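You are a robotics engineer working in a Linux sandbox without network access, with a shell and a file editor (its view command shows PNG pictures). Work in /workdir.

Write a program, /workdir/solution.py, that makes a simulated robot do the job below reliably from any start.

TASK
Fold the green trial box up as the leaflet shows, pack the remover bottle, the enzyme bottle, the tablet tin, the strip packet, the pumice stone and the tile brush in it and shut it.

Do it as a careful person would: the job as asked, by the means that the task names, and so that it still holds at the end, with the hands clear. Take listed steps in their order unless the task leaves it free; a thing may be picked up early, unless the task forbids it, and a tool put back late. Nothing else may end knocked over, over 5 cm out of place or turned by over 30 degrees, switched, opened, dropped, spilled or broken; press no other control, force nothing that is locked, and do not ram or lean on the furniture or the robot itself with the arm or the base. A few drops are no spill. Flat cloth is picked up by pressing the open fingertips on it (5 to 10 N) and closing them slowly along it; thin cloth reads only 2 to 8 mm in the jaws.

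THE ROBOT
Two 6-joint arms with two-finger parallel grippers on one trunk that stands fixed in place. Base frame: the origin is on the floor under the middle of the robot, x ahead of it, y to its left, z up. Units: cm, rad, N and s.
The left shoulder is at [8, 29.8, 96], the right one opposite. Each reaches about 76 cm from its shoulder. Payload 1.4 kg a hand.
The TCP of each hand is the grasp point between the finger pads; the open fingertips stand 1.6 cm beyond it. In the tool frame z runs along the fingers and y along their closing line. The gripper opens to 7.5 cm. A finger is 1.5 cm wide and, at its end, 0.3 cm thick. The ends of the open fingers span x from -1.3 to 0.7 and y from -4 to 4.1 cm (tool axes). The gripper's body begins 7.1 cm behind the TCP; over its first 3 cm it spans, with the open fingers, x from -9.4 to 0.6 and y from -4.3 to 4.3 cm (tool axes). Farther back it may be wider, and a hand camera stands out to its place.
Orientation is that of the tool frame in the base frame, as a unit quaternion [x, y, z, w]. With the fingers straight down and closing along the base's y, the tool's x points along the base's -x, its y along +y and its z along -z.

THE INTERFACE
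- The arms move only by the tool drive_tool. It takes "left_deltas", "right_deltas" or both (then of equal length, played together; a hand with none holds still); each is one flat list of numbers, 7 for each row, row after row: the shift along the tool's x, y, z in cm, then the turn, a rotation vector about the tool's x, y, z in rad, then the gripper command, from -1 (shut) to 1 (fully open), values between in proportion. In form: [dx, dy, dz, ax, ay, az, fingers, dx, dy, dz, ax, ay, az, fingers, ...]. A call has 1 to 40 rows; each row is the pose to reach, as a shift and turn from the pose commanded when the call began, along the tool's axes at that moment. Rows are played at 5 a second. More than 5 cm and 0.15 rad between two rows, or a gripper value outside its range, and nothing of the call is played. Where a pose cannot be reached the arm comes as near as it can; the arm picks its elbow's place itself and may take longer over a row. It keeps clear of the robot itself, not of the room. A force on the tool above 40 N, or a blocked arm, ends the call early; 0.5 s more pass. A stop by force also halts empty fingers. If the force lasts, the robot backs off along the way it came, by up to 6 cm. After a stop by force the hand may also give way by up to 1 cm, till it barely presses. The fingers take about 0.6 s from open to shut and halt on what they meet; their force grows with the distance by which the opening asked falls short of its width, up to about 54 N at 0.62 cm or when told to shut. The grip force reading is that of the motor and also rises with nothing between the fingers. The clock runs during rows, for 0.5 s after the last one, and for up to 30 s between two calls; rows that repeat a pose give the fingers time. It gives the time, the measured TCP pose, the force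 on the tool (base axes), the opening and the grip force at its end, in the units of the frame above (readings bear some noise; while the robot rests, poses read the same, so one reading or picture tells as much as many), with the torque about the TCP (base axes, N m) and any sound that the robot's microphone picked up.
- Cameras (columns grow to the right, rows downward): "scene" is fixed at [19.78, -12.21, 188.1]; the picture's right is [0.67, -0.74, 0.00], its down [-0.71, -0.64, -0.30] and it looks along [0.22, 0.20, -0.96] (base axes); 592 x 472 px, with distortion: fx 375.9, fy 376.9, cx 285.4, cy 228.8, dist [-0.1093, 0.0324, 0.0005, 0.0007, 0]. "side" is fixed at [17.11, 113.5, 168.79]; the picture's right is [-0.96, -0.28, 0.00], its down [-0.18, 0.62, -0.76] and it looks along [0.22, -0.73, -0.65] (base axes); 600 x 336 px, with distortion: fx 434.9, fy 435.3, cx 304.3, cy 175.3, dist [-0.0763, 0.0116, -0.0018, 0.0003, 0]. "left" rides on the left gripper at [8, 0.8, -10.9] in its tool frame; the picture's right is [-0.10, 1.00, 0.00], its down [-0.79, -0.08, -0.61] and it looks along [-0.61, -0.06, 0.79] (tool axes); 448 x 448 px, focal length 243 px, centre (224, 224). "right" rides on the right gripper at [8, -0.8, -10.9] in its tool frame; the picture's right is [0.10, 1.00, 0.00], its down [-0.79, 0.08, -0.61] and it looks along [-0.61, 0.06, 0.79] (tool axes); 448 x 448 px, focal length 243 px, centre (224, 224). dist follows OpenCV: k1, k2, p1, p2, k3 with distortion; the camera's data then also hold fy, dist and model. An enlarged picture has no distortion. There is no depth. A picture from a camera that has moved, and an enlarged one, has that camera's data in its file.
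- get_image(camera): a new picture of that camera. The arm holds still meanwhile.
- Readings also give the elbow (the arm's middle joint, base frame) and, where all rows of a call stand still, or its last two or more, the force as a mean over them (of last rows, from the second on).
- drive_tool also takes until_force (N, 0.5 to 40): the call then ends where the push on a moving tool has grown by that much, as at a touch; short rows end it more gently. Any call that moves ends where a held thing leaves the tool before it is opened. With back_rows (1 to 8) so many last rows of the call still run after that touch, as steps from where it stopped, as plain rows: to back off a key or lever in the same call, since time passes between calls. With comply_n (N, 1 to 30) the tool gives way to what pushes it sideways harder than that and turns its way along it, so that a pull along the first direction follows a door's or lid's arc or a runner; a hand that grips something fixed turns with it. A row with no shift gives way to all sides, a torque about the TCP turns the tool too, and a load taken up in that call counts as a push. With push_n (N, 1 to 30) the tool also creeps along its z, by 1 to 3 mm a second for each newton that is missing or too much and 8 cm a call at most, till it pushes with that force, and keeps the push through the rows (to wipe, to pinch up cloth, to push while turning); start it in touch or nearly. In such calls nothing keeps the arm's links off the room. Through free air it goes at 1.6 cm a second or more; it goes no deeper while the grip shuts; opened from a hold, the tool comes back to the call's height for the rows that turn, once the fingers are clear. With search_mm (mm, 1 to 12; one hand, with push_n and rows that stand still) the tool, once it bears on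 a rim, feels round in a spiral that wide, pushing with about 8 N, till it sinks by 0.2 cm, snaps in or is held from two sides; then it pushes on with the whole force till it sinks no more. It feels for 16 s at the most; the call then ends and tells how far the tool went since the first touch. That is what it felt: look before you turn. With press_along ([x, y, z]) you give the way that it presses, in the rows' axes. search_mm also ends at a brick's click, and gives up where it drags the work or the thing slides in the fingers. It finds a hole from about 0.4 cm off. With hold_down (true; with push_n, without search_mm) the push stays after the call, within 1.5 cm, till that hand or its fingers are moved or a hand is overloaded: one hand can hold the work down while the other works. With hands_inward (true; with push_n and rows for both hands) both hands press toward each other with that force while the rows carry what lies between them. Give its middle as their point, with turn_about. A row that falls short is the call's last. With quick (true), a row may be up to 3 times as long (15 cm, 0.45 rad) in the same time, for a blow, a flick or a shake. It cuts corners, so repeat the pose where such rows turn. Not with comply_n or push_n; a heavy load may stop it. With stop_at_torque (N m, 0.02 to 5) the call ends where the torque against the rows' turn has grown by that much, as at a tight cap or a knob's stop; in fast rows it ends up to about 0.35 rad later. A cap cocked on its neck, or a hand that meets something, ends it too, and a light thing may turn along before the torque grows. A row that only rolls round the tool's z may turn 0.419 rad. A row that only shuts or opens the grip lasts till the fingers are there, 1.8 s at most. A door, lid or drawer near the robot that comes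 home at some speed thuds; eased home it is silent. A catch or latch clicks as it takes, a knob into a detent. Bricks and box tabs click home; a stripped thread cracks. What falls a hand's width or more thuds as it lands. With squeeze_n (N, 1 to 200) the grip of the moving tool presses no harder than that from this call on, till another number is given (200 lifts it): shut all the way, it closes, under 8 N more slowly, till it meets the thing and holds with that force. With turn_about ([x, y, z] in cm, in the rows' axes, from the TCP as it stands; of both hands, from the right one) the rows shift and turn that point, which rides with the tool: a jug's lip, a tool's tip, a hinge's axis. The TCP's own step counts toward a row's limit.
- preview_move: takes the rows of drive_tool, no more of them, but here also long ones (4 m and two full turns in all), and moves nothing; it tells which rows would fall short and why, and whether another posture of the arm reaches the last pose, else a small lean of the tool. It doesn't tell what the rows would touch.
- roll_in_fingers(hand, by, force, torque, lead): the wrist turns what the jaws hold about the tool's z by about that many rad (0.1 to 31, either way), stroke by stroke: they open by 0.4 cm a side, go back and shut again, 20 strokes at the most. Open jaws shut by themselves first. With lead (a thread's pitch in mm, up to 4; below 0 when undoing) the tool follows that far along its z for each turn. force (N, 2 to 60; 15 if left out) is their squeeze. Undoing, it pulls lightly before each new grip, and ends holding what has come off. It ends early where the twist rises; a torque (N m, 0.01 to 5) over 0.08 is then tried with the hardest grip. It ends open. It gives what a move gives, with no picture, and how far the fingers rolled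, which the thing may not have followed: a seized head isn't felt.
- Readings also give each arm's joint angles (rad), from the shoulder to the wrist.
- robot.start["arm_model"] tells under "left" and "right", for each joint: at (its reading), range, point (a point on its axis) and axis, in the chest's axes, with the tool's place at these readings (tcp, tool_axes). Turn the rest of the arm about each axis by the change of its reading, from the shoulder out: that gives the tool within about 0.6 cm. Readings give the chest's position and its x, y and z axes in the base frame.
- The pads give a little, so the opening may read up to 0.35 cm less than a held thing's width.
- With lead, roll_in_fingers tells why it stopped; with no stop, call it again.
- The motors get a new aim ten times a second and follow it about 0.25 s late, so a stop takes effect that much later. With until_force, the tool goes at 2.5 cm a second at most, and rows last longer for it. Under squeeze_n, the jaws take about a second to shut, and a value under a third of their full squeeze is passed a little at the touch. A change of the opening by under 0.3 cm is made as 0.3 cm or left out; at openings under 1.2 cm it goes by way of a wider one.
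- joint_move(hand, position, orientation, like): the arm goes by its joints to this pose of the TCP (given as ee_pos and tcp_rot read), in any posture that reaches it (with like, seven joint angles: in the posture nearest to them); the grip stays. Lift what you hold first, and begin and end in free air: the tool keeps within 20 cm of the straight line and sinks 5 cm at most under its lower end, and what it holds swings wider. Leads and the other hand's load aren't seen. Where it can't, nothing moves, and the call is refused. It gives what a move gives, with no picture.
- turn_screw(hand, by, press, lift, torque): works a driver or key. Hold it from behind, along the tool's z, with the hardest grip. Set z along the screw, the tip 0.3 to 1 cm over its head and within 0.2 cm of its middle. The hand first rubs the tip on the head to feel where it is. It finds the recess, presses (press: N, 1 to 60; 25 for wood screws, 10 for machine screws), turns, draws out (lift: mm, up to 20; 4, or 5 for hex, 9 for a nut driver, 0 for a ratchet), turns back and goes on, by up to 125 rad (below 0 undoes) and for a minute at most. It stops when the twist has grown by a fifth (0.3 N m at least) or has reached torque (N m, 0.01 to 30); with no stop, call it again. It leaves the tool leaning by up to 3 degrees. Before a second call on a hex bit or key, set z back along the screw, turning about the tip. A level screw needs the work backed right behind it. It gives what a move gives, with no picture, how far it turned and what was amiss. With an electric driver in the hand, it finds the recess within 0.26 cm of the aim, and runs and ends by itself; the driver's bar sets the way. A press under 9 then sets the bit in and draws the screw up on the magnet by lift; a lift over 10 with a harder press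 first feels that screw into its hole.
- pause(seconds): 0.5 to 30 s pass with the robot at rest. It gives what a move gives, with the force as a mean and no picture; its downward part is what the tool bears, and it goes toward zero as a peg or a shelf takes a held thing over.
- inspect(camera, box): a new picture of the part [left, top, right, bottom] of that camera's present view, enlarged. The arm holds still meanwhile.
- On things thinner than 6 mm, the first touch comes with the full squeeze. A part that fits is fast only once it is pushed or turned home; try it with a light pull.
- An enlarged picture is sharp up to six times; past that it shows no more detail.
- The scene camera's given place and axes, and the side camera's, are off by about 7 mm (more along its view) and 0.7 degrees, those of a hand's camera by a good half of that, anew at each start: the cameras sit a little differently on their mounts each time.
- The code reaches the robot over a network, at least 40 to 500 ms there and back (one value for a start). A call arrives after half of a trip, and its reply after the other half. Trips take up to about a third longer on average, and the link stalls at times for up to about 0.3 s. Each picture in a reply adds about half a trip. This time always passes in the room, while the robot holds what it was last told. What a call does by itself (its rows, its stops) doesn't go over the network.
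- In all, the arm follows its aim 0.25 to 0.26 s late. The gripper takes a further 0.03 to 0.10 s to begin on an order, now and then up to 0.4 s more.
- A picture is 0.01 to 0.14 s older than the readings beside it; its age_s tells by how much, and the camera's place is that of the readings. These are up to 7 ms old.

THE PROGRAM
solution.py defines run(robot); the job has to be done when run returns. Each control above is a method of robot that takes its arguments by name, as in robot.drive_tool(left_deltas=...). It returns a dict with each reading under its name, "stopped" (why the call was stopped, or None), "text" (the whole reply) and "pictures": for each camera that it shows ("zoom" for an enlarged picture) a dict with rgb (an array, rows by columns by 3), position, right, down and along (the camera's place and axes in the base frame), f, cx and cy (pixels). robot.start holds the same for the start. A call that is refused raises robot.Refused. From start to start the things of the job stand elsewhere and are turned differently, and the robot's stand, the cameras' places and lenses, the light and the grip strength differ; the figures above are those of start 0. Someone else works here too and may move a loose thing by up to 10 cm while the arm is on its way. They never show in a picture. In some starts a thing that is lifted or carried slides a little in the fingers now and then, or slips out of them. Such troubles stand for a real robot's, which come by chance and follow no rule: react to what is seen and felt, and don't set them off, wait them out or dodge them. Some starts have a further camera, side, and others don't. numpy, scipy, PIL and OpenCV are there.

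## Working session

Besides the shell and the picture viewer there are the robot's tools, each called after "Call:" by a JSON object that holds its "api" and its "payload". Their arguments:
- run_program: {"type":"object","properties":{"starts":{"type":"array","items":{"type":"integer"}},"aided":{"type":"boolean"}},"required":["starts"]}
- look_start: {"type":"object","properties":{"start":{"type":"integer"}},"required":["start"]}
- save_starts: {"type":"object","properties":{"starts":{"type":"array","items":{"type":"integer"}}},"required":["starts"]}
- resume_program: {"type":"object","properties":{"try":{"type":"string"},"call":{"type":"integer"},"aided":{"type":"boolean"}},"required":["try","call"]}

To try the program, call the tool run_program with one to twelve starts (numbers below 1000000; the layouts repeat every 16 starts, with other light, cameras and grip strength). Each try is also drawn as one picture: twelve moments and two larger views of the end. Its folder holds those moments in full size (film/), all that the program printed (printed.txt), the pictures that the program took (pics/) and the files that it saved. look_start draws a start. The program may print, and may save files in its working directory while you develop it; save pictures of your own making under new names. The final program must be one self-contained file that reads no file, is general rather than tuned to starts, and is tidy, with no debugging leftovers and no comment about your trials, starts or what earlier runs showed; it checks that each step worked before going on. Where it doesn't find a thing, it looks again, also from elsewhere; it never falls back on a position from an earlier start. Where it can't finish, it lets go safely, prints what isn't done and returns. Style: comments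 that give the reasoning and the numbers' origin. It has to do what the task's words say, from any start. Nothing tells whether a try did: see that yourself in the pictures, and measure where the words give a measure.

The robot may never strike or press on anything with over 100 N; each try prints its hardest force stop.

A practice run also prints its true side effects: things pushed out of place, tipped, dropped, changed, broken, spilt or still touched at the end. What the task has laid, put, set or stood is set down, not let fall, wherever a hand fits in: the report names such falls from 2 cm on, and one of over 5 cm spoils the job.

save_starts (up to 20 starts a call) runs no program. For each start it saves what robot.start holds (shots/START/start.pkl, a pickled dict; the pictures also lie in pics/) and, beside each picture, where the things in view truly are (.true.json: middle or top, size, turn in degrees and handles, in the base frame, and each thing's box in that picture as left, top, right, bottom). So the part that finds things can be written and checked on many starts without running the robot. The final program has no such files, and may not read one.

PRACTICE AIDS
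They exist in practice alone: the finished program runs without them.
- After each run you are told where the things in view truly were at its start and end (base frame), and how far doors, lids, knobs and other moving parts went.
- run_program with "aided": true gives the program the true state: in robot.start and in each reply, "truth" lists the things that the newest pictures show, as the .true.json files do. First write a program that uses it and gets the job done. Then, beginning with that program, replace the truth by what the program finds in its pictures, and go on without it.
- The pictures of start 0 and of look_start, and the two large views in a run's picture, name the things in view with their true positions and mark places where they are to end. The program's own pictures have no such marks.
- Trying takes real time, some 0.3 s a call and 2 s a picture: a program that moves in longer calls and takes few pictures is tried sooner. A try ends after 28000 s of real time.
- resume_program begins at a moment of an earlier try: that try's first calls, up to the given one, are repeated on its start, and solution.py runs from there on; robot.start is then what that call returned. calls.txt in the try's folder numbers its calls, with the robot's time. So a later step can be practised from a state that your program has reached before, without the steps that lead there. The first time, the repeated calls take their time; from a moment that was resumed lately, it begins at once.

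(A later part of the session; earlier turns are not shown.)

Call:
{"api": "run_program", "payload": {"starts": [0,1,2,3,4,5,6,8,11,12,13,15], "aided": true}}

```text
start 0: the program ran to its end; ended at 132 s after 55 calls; force stops 0; side effects: none; picture: runs/043_start0/film.png
truly, at the start (base frame, cm): green trial box middle [41.0, 8.8, 74.1], turned -27.0 degrees; remover bottle middle [63.2, -25.5, 75.1], turned 8.0 degrees; green trial box inside top [41.0, 8.9, 74.3], turned -27.0 degrees; enzyme bottle middle [40.5, -22.9, 75.1], turned 1.0 degrees; tablet tin middle [70.9, -14.8, 75.1], turned -27.0 degrees; strip packet middle [32.8, 47.5, 75.0], turned 59.0 degrees; pumice stone middle [30.7, 33.3, 75.1], turned 21.0 degrees; tile brush middle [71.2, 42.6, 75.1], turned 166.0 degrees; green trial box left back ear middle [35.0, 25.1, 74.1], turned to 0.0 degrees (shut 90.0, open 0.0); green trial box left lid wing middle [41.3, 35.0, 74.1], turned to 0.0 degrees (shut 90.0, open 0.0); green trial box left side middle [29.6, 14.7, 74.1], turned to 0.0 degrees (shut 90.0, open 0.0); green trial box back wall middle [46.4, 19.3, 74.1], turned to -0.0 degrees (shut 90.0, open 0.0); green trial box lid middle [51.6, 29.3, 74.1], turned to 0.0 degrees (shut 90.0, open 0.0); green trial box left front ear middle [24.2, 4.2, 74.1], turned to -0.0 degrees (shut 90.0, open 0.0); green trial box lid flap middle [56.6, 38.9, 74.1], turned to 0.0 degrees (shut 90.0, open 0.0); green trial box right back ear middle [57.7, 13.3, 74.1], turned to 0.0 degrees (shut 90.0, open 0.0)
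truly, at the end (base frame, cm): green trial box middle [41.0, 8.8, 74.1], turned -27.0 degrees; remover bottle middle [63.2, -25.5, 75.1], turned 8.0 degrees; green trial box inside top [41.0, 8.9, 74.3], turned -27.0 degrees; enzyme bottle middle [40.5, -22.9, 75.1], turned 1.0 degrees; tablet tin middle [70.9, -14.8, 75.1], turned -27.0 degrees; strip packet middle [32.8, 47.5, 75.0], turned 59.0 degrees; pumice stone middle [30.7, 33.3, 75.1], turned 21.0 degrees; tile brush middle [71.2, 42.6, 75.1], turned 166.0 degrees; green trial box left lid wing middle [41.3, 35.0, 74.1], turned to 0.0 degrees (shut 90.0, open 0.0); green trial box left back ear middle [35.0, 25.1, 74.1], turned to 0.0 degrees (shut 90.0, open 0.0); green trial box lid flap middle [56.6, 38.9, 74.1], turned to 0.0 degrees (shut 90.0, open 0.0); green trial box lid middle [51.6, 29.3, 74.1], turned to 0.0 degrees (shut 90.0, open 0.0)
truly, parts that move: green trial box left back ear turns from 90 (shut) to 0 (open) degrees: 0 at the start, 0 to 0 on the way, 0 at the end; green trial box left lid wing turns from 90 (shut) to 0 (open) degrees: 0 at the start, 0 to 0 on the way, 0 at the end; green trial box left side turns from 90 (shut) to 0 (open) degrees: 0 at the start, 0 to 0 on the way, 0 at the end; green trial box back wall turns from 90 (shut) to 0 (open) degrees: -0 at the start, -0 to -0 on the way, -0 at the end; green trial box lid turns from 90 (shut) to 0 (open) degrees: 0 at the start, 0 to 0 on the way, 0 at the end; green trial box left front ear turns from 90 (shut) to 0 (open) degrees: -0 at the start, -0 to -0 on the way, -0 at the end; green trial box lid flap turns from 90 (shut) to 0 (open) degrees: 0 at the start, 0 to 0 on the way, 0 at the end; green trial box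 right back ear turns from 90 (shut) to 0 (open) degrees: 0 at the start, 0 to 0 on the way, 0 at the end

start 1: the program ran to its end; ended at 116 s after 55 calls; force stops 0; side effects: none; picture: runs/043_start1/film.png
truly, at the start (base frame, cm): green trial box middle [38.1, 4.5, 74.1], turned 36.0 degrees; remover bottle middle [39.3, -44.7, 75.1], turned -175.0 degrees; green trial box inside top [38.0, 4.6, 74.3], turned 36.0 degrees; enzyme bottle middle [45.1, -32.1, 75.1], turned 176.0 degrees; tablet tin middle [58.4, -19.8, 75.1], turned 15.0 degrees; strip packet middle [56.0, 28.5, 75.0], turned 0.0 degrees; pumice stone middle [53.2, 46.0, 75.1], turned -110.0 degrees; tile brush middle [59.6, 17.5, 75.1], turned 80.0 degrees; green trial box right lid wing middle [33.8, 30.4, 74.1], turned to 0.0 degrees (shut 90.0, open 0.0); green trial box lid flap middle [18.1, 31.9, 74.1], turned to 0.0 degrees (shut 90.0, open 0.0); green trial box lid middle [24.5, 23.2, 74.1], turned to -0.0 degrees (shut 90.0, open 0.0); green trial box right back ear middle [41.5, 21.5, 74.1], turned to 0.0 degrees (shut 90.0, open 0.0); green trial box back wall middle [31.1, 14.0, 74.1], turned to -0.0 degrees (shut 90.0, open 0.0); green trial box left front ear middle [34.7, -12.6, 74.1], turned to -0.0 degrees (shut 90.0, open 0.0)
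truly, at the end (base frame, cm): green trial box middle [38.1, 4.5, 74.1], turned 36.0 degrees; remover bottle middle [39.3, -44.7, 75.1], turned -175.0 degrees; green trial box inside top [38.0, 4.6, 74.3], turned 36.0 degrees; enzyme bottle middle [45.1, -32.1, 75.1], turned 176.0 degrees; tablet tin middle [58.4, -19.8, 75.1], turned 15.0 degrees; strip packet middle [56.0, 28.5, 75.0], turned 0.0 degrees; pumice stone middle [53.2, 46.0, 75.1], turned -110.0 degrees; tile brush middle [59.6, 17.5, 75.1], turned 80.0 degrees; green trial box lid flap middle [18.1, 31.9, 74.1], turned to 0.0 degrees (shut 90.0, open 0.0); green trial box right lid wing middle [33.8, 30.4, 74.1], turned to 0.0 degrees (shut 90.0, open 0.0); green trial box lid middle [24.5, 23.2, 74.1], turned to -0.0 degrees (shut 90.0, open 0.0); green trial box right back ear middle [41.5, 21.5, 74.1], turned to 0.0 degrees (shut 90.0, open 0.0); green trial box left lid wing middle [14.8, 16.5, 74.1], turned to 0.0 degrees (shut 90.0, open 0.0)
truly, parts that move: green trial box right lid wing turns from 90 (shut) to 0 (open) degrees: 0 at the start, 0 to 0 on the way, 0 at the end; green trial box lid flap turns from 90 (shut) to 0 (open) degrees: 0 at the start, 0 to 0 on the way, 0 at the end; green trial box lid turns from 90 (shut) to 0 (open) degrees: -0 at the start, -0 to -0 on the way, -0 at the end; green trial box right back ear turns from 90 (shut) to 0 (open) degrees: 0 at the start, 0 to 0 on the way, 0 at the end; green trial box back wall turns from 90 (shut) to 0 (open) degrees: -0 at the start, -0 to -0 on the way, -0 at the end; green trial box left front ear turns from 90 (shut) to 0 (open) degrees: -0 at the start, -0 to -0 on the way, -0 at the end; green trial box left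 lid wing turns from 90 (shut) to 0 (open) degrees: 0 at the start, 0 to 0 on the way, 0 at the end; green trial box right side turns from 90 (shut) to 0 (open) degrees: 0 at the start, 0 to 0 on the way, 0 at the end

start 2: the program ran to its end; ended at 142 s after 55 calls; force stops 0; side effects: none; picture: runs/043_start2/film.png
truly, at the start (base frame, cm): green trial box middle [29.5, -1.6, 74.1], turned 12.0 degrees; remover bottle middle [30.8, -33.1, 75.1], turned -115.0 degrees; green trial box inside top [29.5, -1.4, 74.3], turned 12.0 degrees; enzyme bottle middle [61.3, -38.8, 75.1], turned -172.0 degrees; tablet tin middle [49.5, -27.7, 75.1], turned 4.0 degrees; strip packet middle [38.6, 54.0, 75.0], turned -76.0 degrees; pumice stone middle [42.6, 30.1, 75.1], turned -69.0 degrees; tile brush middle [30.2, 41.7, 75.1], turned -74.0 degrees; green trial box front wall middle [32.0, -13.2, 74.1], turned to -0.0 degrees (shut 90.0, open 0.0); green trial box right lid wing middle [36.2, 23.8, 74.1], turned to 0.0 degrees (shut 90.0, open 0.0); green trial box wall top middle [32.6, -16.1, 74.1], turned to -0.0 degrees (shut 90.0, open 0.0); green trial box inner wall middle [33.2, -19.0, 74.1], turned to -0.0 degrees (shut 90.0, open 0.0); green trial box lid middle [24.7, 21.0, 74.1], turned to 0.0 degrees (shut 90.0, open 0.0); green trial box right back ear middle [39.6, 12.6, 74.1], turned to 0.0 degrees (shut 90.0, open 0.0); green trial box left front ear middle [19.5, -15.8, 74.1], turned to -0.0 degrees (shut 90.0, open 0.0); green trial box back wall middle [27.1, 10.0, 74.1], turned to -0.0 degrees (shut 90.0, open 0.0)
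truly, at the end (base frame, cm): green trial box middle [29.5, -1.6, 74.1], turned 12.0 degrees; remover bottle middle [30.8, -33.1, 75.1], turned -115.0 degrees; green trial box inside top [29.5, -1.4, 74.3], turned 12.0 degrees; enzyme bottle middle [61.3, -38.8, 75.1], turned -172.0 degrees; tablet tin middle [49.5, -27.7, 75.1], turned 4.0 degrees; strip packet middle [38.6, 54.0, 75.0], turned -76.0 degrees; pumice stone middle [42.6, 30.1, 75.1], turned -69.0 degrees; tile brush middle [30.2, 41.7, 75.1], turned -74.0 degrees; green trial box lid flap middle [22.5, 31.6, 74.1], turned to 0.0 degrees (shut 90.0, open 0.0); green trial box right lid wing middle [36.2, 23.8, 74.1], turned to 0.0 degrees (shut 90.0, open 0.0); green trial box lid middle [24.7, 21.0, 74.1], turned to 0.0 degrees (shut 90.0, open 0.0); green trial box inner wall middle [33.2, -19.0, 74.1], turned to -0.0 degrees (shut 90.0, open 0.0); green trial box left lid wing middle [13.1, 18.9, 74.1], turned to 0.0 degrees (shut 90.0, open 0.0); green trial box wall top middle [32.6, -16.1, 74.1], turned to -0.0 degrees (shut 90.0, open 0.0); green trial box left front ear middle [19.5, -15.8, 74.1], turned to -0.0 degrees (shut 90.0, open 0.0)
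truly, parts that move: green trial box front wall turns from 90 (shut) to 0 (open) degrees: -0 at the start, -0 to -0 on the way, -0 at the end; green trial box right lid wing turns from 90 (shut) to 0 (open) degrees: 0 at the start, 0 to 0 on the way, 0 at the end; green trial box wall top turns from 90 (shut) to 0 (open) degrees: -0 at the start, -0 to -0 on the way, -0 at the end; green trial box inner wall turns from 90 (shut) to 0 (open) degrees: -0 at the start, -0 to -0 on the way, -0 at the end; green trial box lid turns from 90 (shut) to 0 (open) degrees: 0 at the start, 0 to 0 on the way, 0 at the end; green trial box right back ear turns from 90 (shut) to 0 (open) degrees: 0 at the start, 0 to 0 on the way, 0 at the end; green trial box left front ear turns from 90 (shut) to 0 (open) degrees: -0 at the start, -0 to -0 on the way, -0 at the end; green trial box back wall turns from 90 (shut) to 0 (open) degrees: -0 at the start, -0 to -0 on the way, -0 at the end

start 3: the program ran to its end; ended at 118 s after 56 calls; force stops 0; side effects: none; picture: runs/043_start3/film.png
truly, at the start (base frame, cm): green trial box middle [34.7, -4.8, 74.1], turned 27.0 degrees; remover bottle middle [23.4, -30.7, 75.1], turned -3.0 degrees; green trial box inside top [34.6, -4.7, 74.3], turned 27.0 degrees; enzyme bottle middle [37.2, -38.8, 75.1], turned -171.0 degrees; tablet tin middle [58.1, -25.8, 75.1], turned -64.0 degrees; strip packet middle [38.0, 54.8, 75.0], turned -22.0 degrees; pumice stone middle [28.4, 40.9, 75.1], turned -159.0 degrees; tile brush middle [47.1, 38.1, 75.1], turned 56.0 degrees; green trial box left side middle [23.3, -10.7, 74.1], turned to 0.0 degrees (shut 90.0, open 0.0); green trial box left front ear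 middle [28.7, -21.2, 74.1], turned to -0.0 degrees (shut 90.0, open 0.0); green trial box front wall middle [40.1, -15.3, 74.1], turned to -0.0 degrees (shut 90.0, open 0.0); green trial box wall top middle [41.5, -18.0, 74.1], turned to -0.0 degrees (shut 90.0, open 0.0); green trial box inner wall middle [42.9, -20.6, 74.1], turned to -0.0 degrees (shut 90.0, open 0.0); green trial box left back ear middle [17.9, -0.3, 74.1], turned to 0.0 degrees (shut 90.0, open 0.0); green trial box lid middle [24.1, 15.7, 74.1], turned to -0.0 degrees (shut 90.0, open 0.0); green trial box back wall middle [29.3, 5.7, 74.1], turned to -0.0 degrees (shut 90.0, open 0.0)
truly, at the end (base frame, cm): green trial box middle [34.7, -4.8, 74.1], turned 27.0 degrees; remover bottle middle [23.4, -30.7, 75.1], turned -3.0 degrees; green trial box inside top [34.6, -4.7, 74.3], turned 27.0 degrees; enzyme bottle middle [37.2, -38.8, 75.1], turned -171.0 degrees; tablet tin middle [58.1, -25.8, 75.1], turned -64.0 degrees; strip packet middle [38.0, 54.8, 75.0], turned -22.0 degrees; pumice stone middle [28.4, 40.9, 75.1], turned -159.0 degrees; tile brush middle [47.1, 38.1, 75.1], turned 56.0 degrees; green trial box lid flap middle [19.1, 25.3, 74.1], turned to 0.0 degrees (shut 90.0, open 0.0); green trial box right lid wing middle [34.4, 21.4, 74.1], turned to 0.0 degrees (shut 90.0, open 0.0); green trial box left front ear middle [28.7, -21.2, 74.1], turned to -0.0 degrees (shut 90.0, open 0.0); green trial box lid middle [24.1, 15.7, 74.1], turned to -0.0 degrees (shut 90.0, open 0.0); green trial box inner wall middle [42.9, -20.6, 74.1], turned to -0.0 degrees (shut 90.0, open 0.0)
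truly, parts that move: green trial box left side turns from 90 (shut) to 0 (open) degrees: 0 at the start, 0 to 0 on the way, 0 at the end; green trial box left front ear turns from 90 (shut) to 0 (open) degrees: -0 at the start, -0 to -0 on the way, -0 at the end; green trial box front wall turns from 90 (shut) to 0 (open) degrees: -0 at the start, -0 to -0 on the way, -0 at the end; green trial box wall top turns from 90 (shut) to 0 (open) degrees: -0 at the start, -0 to -0 on the way, -0 at the end; green trial box inner wall turns from 90 (shut) to 0 (open) degrees: -0 at the start, -0 to -0 on the way, -0 at the end; green trial box left back ear turns from 90 (shut) to 0 (open) degrees: 0 at the start, 0 to 0 on the way, 0 at the end; green trial box lid turns from 90 (shut) to 0 (open) degrees: -0 at the start, -0 to -0 on the way, -0 at the end; green trial box back wall turns from 90 (shut) to 0 (open) degrees: -0 at the start, -0 to -0 on the way, -0 at the end

start 4: the program ran to its end; ended at 124 s after 55 calls; force stops 0; side effects: none; picture: runs/043_start4/film.png
truly, at the start (base frame, cm): green trial box middle [29.5, 9.7, 74.1], turned -3.0 degrees; remover bottle middle [25.9, -16.3, 75.1], turned -43.0 degrees; green trial box inside top [29.6, 9.8, 74.3], turned -3.0 degrees; enzyme bottle middle [35.2, -28.6, 75.1], turned -17.0 degrees; tablet tin middle [46.0, -23.8, 75.1], turned 109.0 degrees; strip packet middle [23.5, 53.5, 75.0], turned 143.0 degrees; pumice stone middle [53.2, 49.1, 75.1], turned 81.0 degrees; tile brush middle [48.2, 39.6, 75.1], turned -46.0 degrees; green trial box lid flap middle [31.1, 43.6, 74.1], turned to 0.0 degrees (shut 90.0, open 0.0); green trial box left lid wing middle [18.8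, 33.7, 74.1], turned to 0.0 degrees (shut 90.0, open 0.0); green trial box lid middle [30.6, 32.8, 74.1], turned to 0.0 degrees (shut 90.0, open 0.0); green trial box right lid wing middle [42.4, 32.6, 74.1], turned to 0.0 degrees (shut 90.0, open 0.0); green trial box left back ear middle [17.3, 22.0, 74.1], turned to 0.0 degrees (shut 90.0, open 0.0); green trial box inner wall middle [28.8, -8.1, 74.1], turned to -0.0 degrees (shut 90.0, open 0.0); green trial box back wall middle [30.1, 21.5, 74.1], turned to -0.0 degrees (shut 90.0, open 0.0); green trial box wall top middle [28.9, -5.1, 74.1], turned to -0.0 degrees (shut 90.0, open 0.0)
truly, at the end (base frame, cm): green trial box middle [29.5, 9.7, 74.1], turned -3.0 degrees; remover bottle middle [25.9, -16.3, 75.1], turned -43.0 degrees; green trial box inside top [29.6, 9.8, 74.3], turned -3.0 degrees; enzyme bottle middle [35.2, -28.6, 75.1], turned -17.0 degrees; tablet tin middle [46.0, -23.8, 75.1], turned 109.0 degrees; strip packet middle [23.5, 53.5, 75.0], turned 143.0 degrees; pumice stone middle [53.2, 49.1, 75.1], turned 81.0 degrees; tile brush middle [48.2, 39.6, 75.1], turned -46.0 degrees; green trial box lid flap middle [31.1, 43.6, 74.1], turned to 0.0 degrees (shut 90.0, open 0.0); green trial box left lid wing middle [18.8, 33.7, 74.1], turned to 0.0 degrees (shut 90.0, open 0.0); green trial box lid middle [30.6, 32.8, 74.1], turned to 0.0 degrees (shut 90.0, open 0.0); green trial box right lid wing middle [42.4, 32.6, 74.1], turned to 0.0 degrees (shut 90.0, open 0.0); green trial box back wall middle [30.1, 21.5, 74.1], turned to -0.0 degrees (shut 90.0, open 0.0); green trial box left back ear middle [17.3, 22.0, 74.1], turned to 0.0 degrees (shut 90.0, open 0.0); green trial box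 right back ear middle [42.9, 20.8, 74.1], turned to 0.0 degrees (shut 90.0, open 0.0)
truly, parts that move: green trial box lid flap turns from 90 (shut) to 0 (open) degrees: 0 at the start, 0 to 0 on the way, 0 at the end; green trial box left lid wing turns from 90 (shut) to 0 (open) degrees: 0 at the start, 0 to 0 on the way, 0 at the end; green trial box lid turns from 90 (shut) to 0 (open) degrees: 0 at the start, 0 to 0 on the way, 0 at the end; green trial box right lid wing turns from 90 (shut) to 0 (open) degrees: 0 at the start, 0 to 0 on the way, 0 at the end; green trial box left back ear turns from 90 (shut) to 0 (open) degrees: 0 at the start, 0 to 0 on the way, 0 at the end; green trial box inner wall turns from 90 (shut) to 0 (open) degrees: -0 at the start, -0 to -0 on the way, -0 at the end; green trial box back wall turns from 90 (shut) to 0 (open) degrees: -0 at the start, -0 to -0 on the way, -0 at the end; green trial box wall top turns from 90 (shut) to 0 (open) degrees: -0 at the start, -0 to -0 on the way, -0 at the end

start 5: the program ran to its end; ended at 120 s after 55 calls; force stops 0; side effects: none; picture: runs/043_start5/film.png
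truly, at the start (base frame, cm): green trial box middle [45.1, 10.2, 74.1], turned -12.0 degrees; remover bottle middle [34.0, -32.5, 75.1], turned -116.0 degrees; green trial box inside top [45.1, 10.3, 74.3], turned -12.0 degrees; enzyme bottle middle [62.7, -22.3, 75.1], turned 155.0 degrees; tablet tin middle [49.1, -18.5, 75.1], turned -179.0 degrees; strip packet middle [68.6, 45.9, 75.0], turned -176.0 degrees; pumice stone middle [38.6, 51.9, 75.1], turned 125.0 degrees; tile brush middle [53.8, 59.0, 75.1], turned 64.0 degrees; green trial box left lid wing middle [38.3, 35.5, 74.1], turned to 0.0 degrees (shut 90.0, open 0.0); green trial box lid flap middle [52.0, 43.4, 74.1], turned to 0.0 degrees (shut 90.0, open 0.0); green trial box inner wall middle [41.4, -7.2, 74.1], turned to -0.0 degrees (shut 90.0, open 0.0); green trial box lid middle [49.8, 32.8, 74.1], turned to 0.0 degrees (shut 90.0, open 0.0); green trial box left back ear middle [34.9, 24.3, 74.1], turned to 0.0 degrees (shut 90.0, open 0.0); green trial box wall top middle [42.0, -4.4, 74.1], turned to -0.0 degrees (shut 90.0, open 0.0)
truly, at the end (base frame, cm): green trial box middle [45.1, 10.2, 74.1], turned -12.0 degrees; remover bottle middle [34.0, -32.5, 75.1], turned -116.0 degrees; green trial box inside top [45.1, 10.3, 74.3], turned -12.0 degrees; enzyme bottle middle [62.7, -22.3, 75.1], turned 155.0 degrees; tablet tin middle [49.1, -18.5, 75.1], turned -179.0 degrees; strip packet middle [68.6, 45.9, 75.0], turned -176.0 degrees; pumice stone middle [38.6, 51.9, 75.1], turned 125.0 degrees; tile brush middle [53.8, 59.0, 75.1], turned 64.0 degrees; green trial box left lid wing middle [38.3, 35.5, 74.1], turned to 0.0 degrees (shut 90.0, open 0.0); green trial box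 lid flap middle [52.0, 43.4, 74.1], turned to 0.0 degrees (shut 90.0, open 0.0); green trial box left back ear middle [34.9, 24.3, 74.1], turned to 0.0 degrees (shut 90.0, open 0.0); green trial box lid middle [49.8, 32.8, 74.1], turned to 0.0 degrees (shut 90.0, open 0.0)
truly, parts that move: green trial box left lid wing turns from 90 (shut) to 0 (open) degrees: 0 at the start, 0 to 0 on the way, 0 at the end; green trial box lid flap turns from 90 (shut) to 0 (open) degrees: 0 at the start, 0 to 0 on the way, 0 at the end; green trial box inner wall turns from 90 (shut) to 0 (open) degrees: -0 at the start, -0 to -0 on the way, -0 at the end; green trial box lid turns from 90 (shut) to 0 (open) degrees: 0 at the start, 0 to 0 on the way, 0 at the end; green trial box left back ear turns from 90 (shut) to 0 (open) degrees: 0 at the start, 0 to 0 on the way, 0 at the end; green trial box wall top turns from 90 (shut) to 0 (open) degrees: -0 at the start, -0 to -0 on the way, -0 at the end; green trial box back wall turns from 90 (shut) to 0 (open) degrees: -0 at the start, -0 to -0 on the way, -0 at the end; green trial box right lid wing turns from 90 (shut) to 0 (open) degrees: 0 at the start, 0 to 0 on the way, 0 at the end

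start 6: the program ran to its end; ended at 117 s after 55 calls; force stops 0; side effects: none; picture: runs/043_start6/film.png
truly, at the start (base frame, cm): green trial box middle [29.6, -2.5, 74.1], turned 15.0 degrees; remover bottle middle [23.9, -31.9, 75.1], turned -79.0 degrees; green trial box inside top [29.6, -2.4, 74.3], turned 15.0 degrees; enzyme bottle middle [42.5, -34.0, 75.1], turned -1.0 degrees; tablet tin middle [47.7, -23.8, 75.1], turned 89.0 degrees; strip packet middle [27.2, 53.5, 75.0], turned 70.0 degrees; pumice stone middle [36.7, 36.2, 75.1], turned 140.0 degrees; tile brush middle [58.3, 35.4, 75.1], turned 143.0 degrees; green trial box front wall middle [32.7, -13.9, 74.1], turned to -0.0 degrees (shut 90.0, open 0.0); green trial box wall top middle [33.5, -16.8, 74.1], turned to -0.0 degrees (shut 90.0, open 0.0); green trial box inner wall middle [34.3, -19.7, 74.1], turned to -0.0 degrees (shut 90.0, open 0.0); green trial box right side middle [42.0, 0.8, 74.1], turned to 0.0 degrees (shut 90.0, open 0.0); green trial box right front ear middle [45.1, -10.5, 74.1], turned to -0.0 degrees (shut 90.0, open 0.0); green trial box left side middle [17.3, -5.9, 74.1], turned to 0.0 degrees (shut 90.0, open 0.0); green trial box left front ear middle [20.3, -17.2, 74.1], turned to -0.0 degrees (shut 90.0, open 0.0); green trial box back wall middle [26.6, 8.9, 74.1], turned to -0.0 degrees (shut 90.0, open 0.0)
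truly, at the end (base frame, cm): green trial box middle [29.6, -2.5, 74.1], turned 15.0 degrees; remover bottle middle [23.9, -31.9, 75.1], turned -79.0 degrees; green trial box inside top [29.6, -2.4, 74.3], turned 15.0 degrees; enzyme bottle middle [42.5, -34.0, 75.1], turned -1.0 degrees; tablet tin middle [47.7, -23.8, 75.1], turned 89.0 degrees; strip packet middle [27.2, 53.5, 75.0], turned 70.0 degrees; pumice stone middle [36.7, 36.2, 75.1], turned 140.0 degrees; tile brush middle [58.3, 35.4, 75.1], turned 143.0 degrees; green trial box lid flap middle [20.8, 30.3, 74.1], turned to 0.0 degrees (shut 90.0, open 0.0); green trial box right lid wing middle [34.9, 23.2, 74.1], turned to 0.0 degrees (shut 90.0, open 0.0); green trial box lid middle [23.6, 19.8, 74.1], turned to -0.0 degrees (shut 90.0, open 0.0); green trial box inner wall middle [34.3, -19.7, 74.1], turned to -0.0 degrees (shut 90.0, open 0.0); green trial box left front ear middle [20.3, -17.2, 74.1], turned to -0.0 degrees (shut 90.0, open 0.0); green trial box wall top middle [33.5, -16.8, 74.1], turned to -0.0 degrees (shut 90.0, open 0.0)
truly, parts that move: green trial box front wall turns from 90 (shut) to 0 (open) degrees: -0 at the start, -0 to -0 on the way, -0 at the end; green trial box wall top turns from 90 (shut) to 0 (open) degrees: -0 at the start, -0 to -0 on the way, -0 at the end; green trial box inner wall turns from 90 (shut) to 0 (open) degrees: -0 at the start, -0 to -0 on the way, -0 at the end; green trial box right side turns from 90 (shut) to 0 (open) degrees: 0 at the start, 0 to 0 on the way, 0 at the end; green trial box right front ear turns from 90 (shut) to 0 (open) degrees: -0 at the start, -0 to -0 on the way, -0 at the end; green trial box left side turns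 from 90 (shut) to 0 (open) degrees: 0 at the start, 0 to 0 on the way, 0 at the end; green trial box left front ear turns from 90 (shut) to 0 (open) degrees: -0 at the start, -0 to -0 on the way, -0 at the end; green trial box back wall turns from 90 (shut) to 0 (open) degrees: -0 at the start, -0 to -0 on the way, -0 at the end

start 8: the program ran to its end; ended at 114 s after 55 calls; force stops 0; side effects: none; picture: runs/043_start8/film.png
truly, at the start (base frame, cm): green trial box middle [43.6, 6.9, 74.1], turned 26.0 degrees; remover bottle middle [33.0, -28.1, 75.1], turned 24.0 degrees; green trial box inside top [43.6, 7.1, 74.3], turned 26.0 degrees; enzyme bottle middle [46.8, -31.3, 75.1], turned -119.0 degrees; tablet tin middle [67.8, -33.0, 75.1], turned -31.0 degrees; strip packet middle [67.3, 24.8, 75.0], turned -2.0 degrees; pumice stone middle [51.6, 42.9, 75.1], turned 46.0 degrees; tile brush middle [43.4, 53.3, 75.1], turned -77.0 degrees; green trial box left back ear middle [27.0, 11.9, 74.1], turned to 0.0 degrees (shut 90.0, open 0.0); green trial box left lid wing middle [22.8, 22.9, 74.1], turned to 0.0 degrees (shut 90.0, open 0.0); green trial box back wall middle [38.5, 17.5, 74.1], turned to -0.0 degrees (shut 90.0, open 0.0); green trial box lid middle [33.5, 27.7, 74.1], turned to -0.0 degrees (shut 90.0, open 0.0); green trial box left front ear middle [37.3, -9.3, 74.1], turned to -0.0 degrees (shut 90.0, open 0.0); green trial box left side middle [32.1, 1.3, 74.1], turned to 0.0 degrees (shut 90.0, open 0.0); green trial box lid flap middle [28.8, 37.5, 74.1], turned to 0.0 degrees (shut 90.0, open 0.0); green trial box right lid wing middle [44.0, 33.2, 74.1], turned to 0.0 degrees (shut 90.0, open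 0.0)
truly, at the end (base frame, cm): green trial box middle [43.6, 6.9, 74.1], turned 26.0 degrees; remover bottle middle [33.0, -28.1, 75.1], turned 24.0 degrees; green trial box inside top [43.6, 7.1, 74.3], turned 26.0 degrees; enzyme bottle middle [46.8, -31.3, 75.1], turned -119.0 degrees; tablet tin middle [67.8, -33.0, 75.1], turned -31.0 degrees; strip packet middle [67.3, 24.8, 75.0], turned -2.0 degrees; pumice stone middle [51.6, 42.9, 75.1], turned 46.0 degrees; tile brush middle [43.4, 53.3, 75.1], turned -77.0 degrees; green trial box lid flap middle [28.8, 37.5, 74.1], turned to 0.0 degrees (shut 90.0, open 0.0); green trial box lid middle [33.5, 27.7, 74.1], turned to -0.0 degrees (shut 90.0, open 0.0); green trial box right lid wing middle [44.0, 33.2, 74.1], turned to 0.0 degrees (shut 90.0, open 0.0); green trial box left lid wing middle [22.8, 22.9, 74.1], turned to 0.0 degrees (shut 90.0, open 0.0); green trial box back wall middle [38.5, 17.5, 74.1], turned to -0.0 degrees (shut 90.0, open 0.0)
truly, parts that move: green trial box left back ear turns from 90 (shut) to 0 (open) degrees: 0 at the start, 0 to 0 on the way, 0 at the end; green trial box left lid wing turns from 90 (shut) to 0 (open) degrees: 0 at the start, 0 to 0 on the way, 0 at the end; green trial box back wall turns from 90 (shut) to 0 (open) degrees: -0 at the start, -0 to -0 on the way, -0 at the end; green trial box lid turns from 90 (shut) to 0 (open) degrees: -0 at the start, -0 to -0 on the way, -0 at the end; green trial box left front ear turns from 90 (shut) to 0 (open) degrees: -0 at the start, -0 to -0 on the way, -0 at the end; green trial box left side turns from 90 (shut) to 0 (open) degrees: 0 at the start, 0 to 0 on the way, 0 at the end; green trial box lid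 flap turns from 90 (shut) to 0 (open) degrees: 0 at the start, 0 to 0 on the way, 0 at the end; green trial box right lid wing turns from 90 (shut) to 0 (open) degrees: 0 at the start, 0 to 0 on the way, 0 at the end

start 11: the program ran to its end; ended at 122 s after 55 calls; force stops 0; side effects: none; picture: runs/043_start11/film.png
truly, at the start (base frame, cm): green trial box middle [52.8, 3.5, 74.1], turned 22.0 degrees; remover bottle middle [36.5, -21.3, 75.1], turned 127.0 degrees; green trial box inside top [52.7, 3.6, 74.3], turned 22.0 degrees; enzyme bottle middle [50.0, -33.0, 75.1], turned 62.0 degrees; tablet tin middle [64.7, -21.1, 75.1], turned 88.0 degrees; strip packet middle [54.2, 55.2, 75.0], turned -159.0 degrees; pumice stone middle [42.2, 53.1, 75.1], turned 152.0 degrees; tile brush middle [64.5, 31.3, 75.1], turned -6.0 degrees; green trial box lid flap middle [40.0, 34.9, 74.1], turned to 0.0 degrees (shut 90.0, open 0.0); green trial box left lid wing middle [33.0, 20.8, 74.1], turned to 0.0 degrees (shut 90.0, open 0.0); green trial box lid middle [44.0, 24.9, 74.1], turned to 0.0 degrees (shut 90.0, open 0.0); green trial box left front ear middle [45.4, -12.2, 74.1], turned to -0.0 degrees (shut 90.0, open 0.0); green trial box right lid wing middle [54.8, 29.7, 74.1], turned to 0.0 degrees (shut 90.0, open 0.0)
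truly, at the end (base frame, cm): green trial box middle [52.8, 3.5, 74.1], turned 22.0 degrees; remover bottle middle [36.5, -21.3, 75.1], turned 127.0 degrees; green trial box inside top [52.7, 3.6, 74.3], turned 22.0 degrees; enzyme bottle middle [50.0, -33.0, 75.1], turned 62.0 degrees; tablet tin middle [64.7, -21.1, 75.1], turned 88.0 degrees; strip packet middle [54.2, 55.2, 75.0], turned -159.0 degrees; pumice stone middle [42.2, 53.1, 75.1], turned 152.0 degrees; tile brush middle [64.5, 31.3, 75.1], turned -6.0 degrees; green trial box lid flap middle [40.0, 34.9, 74.1], turned to 0.0 degrees (shut 90.0, open 0.0); green trial box left lid wing middle [33.0, 20.8, 74.1], turned to 0.0 degrees (shut 90.0, open 0.0); green trial box lid middle [44.0, 24.9, 74.1], turned to 0.0 degrees (shut 90.0, open 0.0); green trial box right lid wing middle [54.8, 29.7, 74.1], turned to 0.0 degrees (shut 90.0, open 0.0)
truly, parts that move: green trial box lid flap turns from 90 (shut) to 0 (open) degrees: 0 at the start, 0 to 0 on the way, 0 at the end; green trial box left lid wing turns from 90 (shut) to 0 (open) degrees: 0 at the start, 0 to 0 on the way, 0 at the end; green trial box lid turns from 90 (shut) to 0 (open) degrees: 0 at the start, 0 to 0 on the way, 0 at the end; green trial box left front ear turns from 90 (shut) to 0 (open) degrees: -0 at the start, -0 to -0 on the way, -0 at the end; green trial box right lid wing turns from 90 (shut) to 0 (open) degrees: 0 at the start, 0 to 0 on the way, 0 at the end; green trial box right back ear turns from 90 (shut) to 0 (open) degrees: 0 at the start, 0 to 0 on the way, 0 at the end; green trial box back wall turns from 90 (shut) to 0 (open) degrees: -0 at the start, -0 to -0 on the way, -0 at the end; green trial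 box right side turns from 90 (shut) to 0 (open) degrees: 0 at the start, 0 to 0 on the way, 0 at the end

start 12: the program ran to its end; ended at 124 s after 55 calls; force stops 0; side effects: none; picture: runs/043_start12/film.png
truly, at the start (base frame, cm): green trial box middle [46.5, -9.5, 74.1], turned 30.0 degrees; remover bottle middle [33.7, -52.8, 75.1], turned -69.0 degrees; green trial box inside top [46.4, -9.3, 74.3], turned 30.0 degrees; enzyme bottle middle [30.1, -38.8, 75.1], turned 93.0 degrees; tablet tin middle [57.2, -50.5, 75.1], turned 96.0 degrees; strip packet middle [36.9, 33.1, 75.0], turned 55.0 degrees; pumice stone middle [57.4, 18.0, 75.1], turned 139.0 degrees; tile brush middle [60.2, 36.3, 75.1], turned -65.0 degrees; green trial box left front ear middle [41.4, -26.1, 74.1], turned to -0.0 degrees (shut 90.0, open 0.0); green trial box left side middle [35.5, -16.0, 74.1], turned to 0.0 degrees (shut 90.0, open 0.0); green trial box left back ear middle [29.5, -5.8, 74.1], turned to 0.0 degrees (shut 90.0, open 0.0); green trial box front wall middle [52.5, -19.7, 74.1], turned to -0.0 degrees (shut 90.0, open 0.0); green trial box lid flap middle [29.3, 19.8, 74.1], turned to 0.0 degrees (shut 90.0, open 0.0); green trial box wall top middle [54.0, -22.3, 74.1], turned to -0.0 degrees (shut 90.0, open 0.0); green trial box inner wall middle [55.5, -24.8, 74.1], turned to -0.0 degrees (shut 90.0, open 0.0); green trial box right lid wing middle [44.8, 16.7, 74.1], turned to 0.0 degrees (shut 90.0, open 0.0)
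truly, at the end (base frame, cm): green trial box middle [46.5, -9.5, 74.1], turned 30.0 degrees; remover bottle middle [33.7, -52.8, 75.1], turned -69.0 degrees; green trial box inside top [46.4, -9.3, 74.3], turned 30.0 degrees; enzyme bottle middle [30.1, -38.8, 75.1], turned 93.0 degrees; tablet tin middle [57.2, -50.5, 75.1], turned 96.0 degrees; strip packet middle [36.9, 33.1, 75.0], turned 55.0 degrees; pumice stone middle [57.4, 18.0, 75.1], turned 139.0 degrees; tile brush middle [60.2, 36.3, 75.1], turned -65.0 degrees; green trial box left front ear middle [41.4, -26.1, 74.1], turned to -0.0 degrees (shut 90.0, open 0.0); green trial box lid flap middle [29.3, 19.8, 74.1], turned to 0.0 degrees (shut 90.0, open 0.0); green trial box left side middle [35.5, -16.0, 74.1], turned to 0.0 degrees (shut 90.0, open 0.0)
truly, parts that move: green trial box left front ear turns from 90 (shut) to 0 (open) degrees: -0 at the start, -0 to -0 on the way, -0 at the end; green trial box left side turns from 90 (shut) to 0 (open) degrees: 0 at the start, 0 to 0 on the way, 0 at the end; green trial box left back ear turns from 90 (shut) to 0 (open) degrees: 0 at the start, 0 to 0 on the way, 0 at the end; green trial box front wall turns from 90 (shut) to 0 (open) degrees: -0 at the start, -0 to -0 on the way, -0 at the end; green trial box lid flap turns from 90 (shut) to 0 (open) degrees: 0 at the start, 0 to 0 on the way, 0 at the end; green trial box wall top turns from 90 (shut) to 0 (open) degrees: -0 at the start, -0 to -0 on the way, -0 at the end; green trial box inner wall turns from 90 (shut) to 0 (open) degrees: -0 at the start, -0 to -0 on the way, -0 at the end; green trial box right lid wing turns from 90 (shut) to 0 (open) degrees: 0 at the start, 0 to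 0 on the way, 0 at the end

start 13: the program ran to its end; ended at 119 s after 55 calls; force stops 0; side effects: none; picture: runs/043_start13/film.png
truly, at the start (base frame, cm): green trial box middle [40.9, 2.8, 74.1], turned -32.0 degrees; remover bottle middle [37.8, -36.7, 75.1], turned -162.0 degrees; green trial box inside top [41.0, 2.9, 74.3], turned -32.0 degrees; enzyme bottle middle [25.2, -30.9, 75.1], turned 87.0 degrees; tablet tin middle [52.7, -25.4, 75.1], turned -133.0 degrees; strip packet middle [28.5, 47.2, 75.0], turned 28.0 degrees; pumice stone middle [44.9, 44.3, 75.1], turned 53.0 degrees; tile brush middle [64.4, 44.6, 75.1], turned 0.0 degrees; green trial box wall top middle [33.0, -9.7, 74.1], turned to -0.0 degrees (shut 90.0, open 0.0); green trial box front wall middle [34.6, -7.2, 74.1], turned to -0.0 degrees (shut 90.0, open 0.0); green trial box inner wall middle [31.4, -12.2, 74.1], turned to -0.0 degrees (shut 90.0, open 0.0); green trial box left front ear middle [23.8, -0.3, 74.1], turned to -0.0 degrees (shut 90.0, open 0.0); green trial box right front ear middle [45.4, -14.0, 74.1], turned to -0.0 degrees (shut 90.0, open 0.0); green trial box left side middle [30.1, 9.6, 74.1], turned to 0.0 degrees (shut 90.0, open 0.0); green trial box right side middle [51.7, -4.1, 74.1], turned to 0.0 degrees (shut 90.0, open 0.0); green trial box back wall middle [47.3, 12.7, 74.1], turned to -0.0 degrees (shut 90.0, open 0.0)
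truly, at the end (base frame, cm): green trial box middle [40.9, 2.8, 74.1], turned -32.0 degrees; remover bottle middle [37.8, -36.7, 75.1], turned -162.0 degrees; green trial box inside top [41.0, 2.9, 74.3], turned -32.0 degrees; enzyme bottle middle [25.2, -30.9, 75.1], turned 87.0 degrees; tablet tin middle [52.7, -25.4, 75.1], turned -133.0 degrees; strip packet middle [28.5, 47.2, 75.0], turned 28.0 degrees; pumice stone middle [44.9, 44.3, 75.1], turned 53.0 degrees; tile brush middle [64.4, 44.6, 75.1], turned 0.0 degrees; green trial box left lid wing middle [43.6, 28.9, 74.1], turned to 0.0 degrees (shut 90.0, open 0.0); green trial box left back ear middle [36.5, 19.6, 74.1], turned to 0.0 degrees (shut 90.0, open 0.0)
truly, parts that move: green trial box wall top turns from 90 (shut) to 0 (open) degrees: -0 at the start, -0 to -0 on the way, -0 at the end; green trial box front wall turns from 90 (shut) to 0 (open) degrees: -0 at the start, -0 to -0 on the way, -0 at the end; green trial box inner wall turns from 90 (shut) to 0 (open) degrees: -0 at the start, -0 to -0 on the way, -0 at the end; green trial box left front ear turns from 90 (shut) to 0 (open) degrees: -0 at the start, -0 to -0 on the way, -0 at the end; green trial box right front ear turns from 90 (shut) to 0 (open) degrees: -0 at the start, -0 to -0 on the way, -0 at the end; green trial box left side turns from 90 (shut) to 0 (open) degrees: 0 at the start, 0 to 0 on the way, 0 at the end; green trial box right side turns from 90 (shut) to 0 (open) degrees: 0 at the start, 0 to 0 on the way, 0 at the end; green trial box back wall turns from 90 (shut) to 0 (open) degrees: -0 at the start, -0 to -0 on the way, -0 at the end

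start 15: the program ran to its end; ended at 133 s after 56 calls; force stops 0; side effects: none; picture: runs/043_start15/film.png
truly, at the start (base frame, cm): green trial box middle [46.2, -7.6, 74.1], turned 36.0 degrees; remover bottle middle [52.3, -53.1, 75.1], turned 165.0 degrees; green trial box inside top [46.1, -7.5, 74.3], turned 36.0 degrees; enzyme bottle middle [58.6, -36.4, 75.1], turned 168.0 degrees; tablet tin middle [38.5, -51.4, 75.1], turned 142.0 degrees; strip packet middle [38.2, 39.0, 75.0], turned -69.0 degrees; pumice stone middle [60.7, 27.0, 75.1], turned 104.0 degrees; tile brush middle [70.8, 20.6, 75.1], turned 60.0 degrees; green trial box left side middle [35.8, -15.1, 74.1], turned to 0.0 degrees (shut 90.0, open 0.0); green trial box left front ear middle [42.7, -24.7, 74.1], turned to -0.0 degrees (shut 90.0, open 0.0); green trial box left back ear middle [29.0, -5.6, 74.1], turned to 0.0 degrees (shut 90.0, open 0.0); green trial box front wall middle [53.1, -17.2, 74.1], turned to -0.0 degrees (shut 90.0, open 0.0); green trial box wall top middle [54.9, -19.7, 74.1], turned to -0.0 degrees (shut 90.0, open 0.0); green trial box lid flap middle [26.3, 19.9, 74.1], turned to 0.0 degrees (shut 90.0, open 0.0); green trial box inner wall middle [56.6, -22.0, 74.1], turned to -0.0 degrees (shut 90.0, open 0.0); green trial box back wall middle [39.3, 2.0, 74.1], turned to -0.0 degrees (shut 90.0, open 0.0)
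truly, at the end (base frame, cm): green trial box middle [46.2, -7.6, 74.1], turned 36.0 degrees; remover bottle middle [52.3, -53.1, 75.1], turned 165.0 degrees; green trial box inside top [46.1, -7.5, 74.3], turned 36.0 degrees; enzyme bottle middle [58.6, -36.4, 75.1], turned 168.0 degrees; tablet tin middle [38.5, -51.4, 75.1], turned 142.0 degrees; strip packet middle [38.2, 39.0, 75.0], turned -69.0 degrees; pumice stone middle [60.7, 27.0, 75.1], turned 104.0 degrees; tile brush middle [70.8, 20.6, 75.1], turned 60.0 degrees; green trial box lid flap middle [26.3, 19.9, 74.1], turned to 0.0 degrees (shut 90.0, open 0.0); green trial box left front ear middle [42.7, -24.7, 74.1], turned to -0.0 degrees (shut 90.0, open 0.0); green trial box right lid wing middle [42.0, 18.3, 74.1], turned to 0.0 degrees (shut 90.0, open 0.0)
truly, parts that move: green trial box left side turns from 90 (shut) to 0 (open) degrees: 0 at the start, 0 to 0 on the way, 0 at the end; green trial box left front ear turns from 90 (shut) to 0 (open) degrees: -0 at the start, -0 to -0 on the way, -0 at the end; green trial box left back ear turns from 90 (shut) to 0 (open) degrees: 0 at the start, 0 to 0 on the way, 0 at the end; green trial box front wall turns from 90 (shut) to 0 (open) degrees: -0 at the start, -0 to -0 on the way, -0 at the end; green trial box wall top turns from 90 (shut) to 0 (open) degrees: -0 at the start, -0 to -0 on the way, -0 at the end; green trial box lid flap turns from 90 (shut) to 0 (open) degrees: 0 at the start, 0 to 0 on the way, 0 at the end; green trial box inner wall turns from 90 (shut) to 0 (open) degrees: -0 at the start, -0 to -0 on the way, -0 at the end; green trial box back wall turns from 90 (shut) to 0 (open) degrees: -0 at the start, -0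 to -0 on the way, -0 at the end
```

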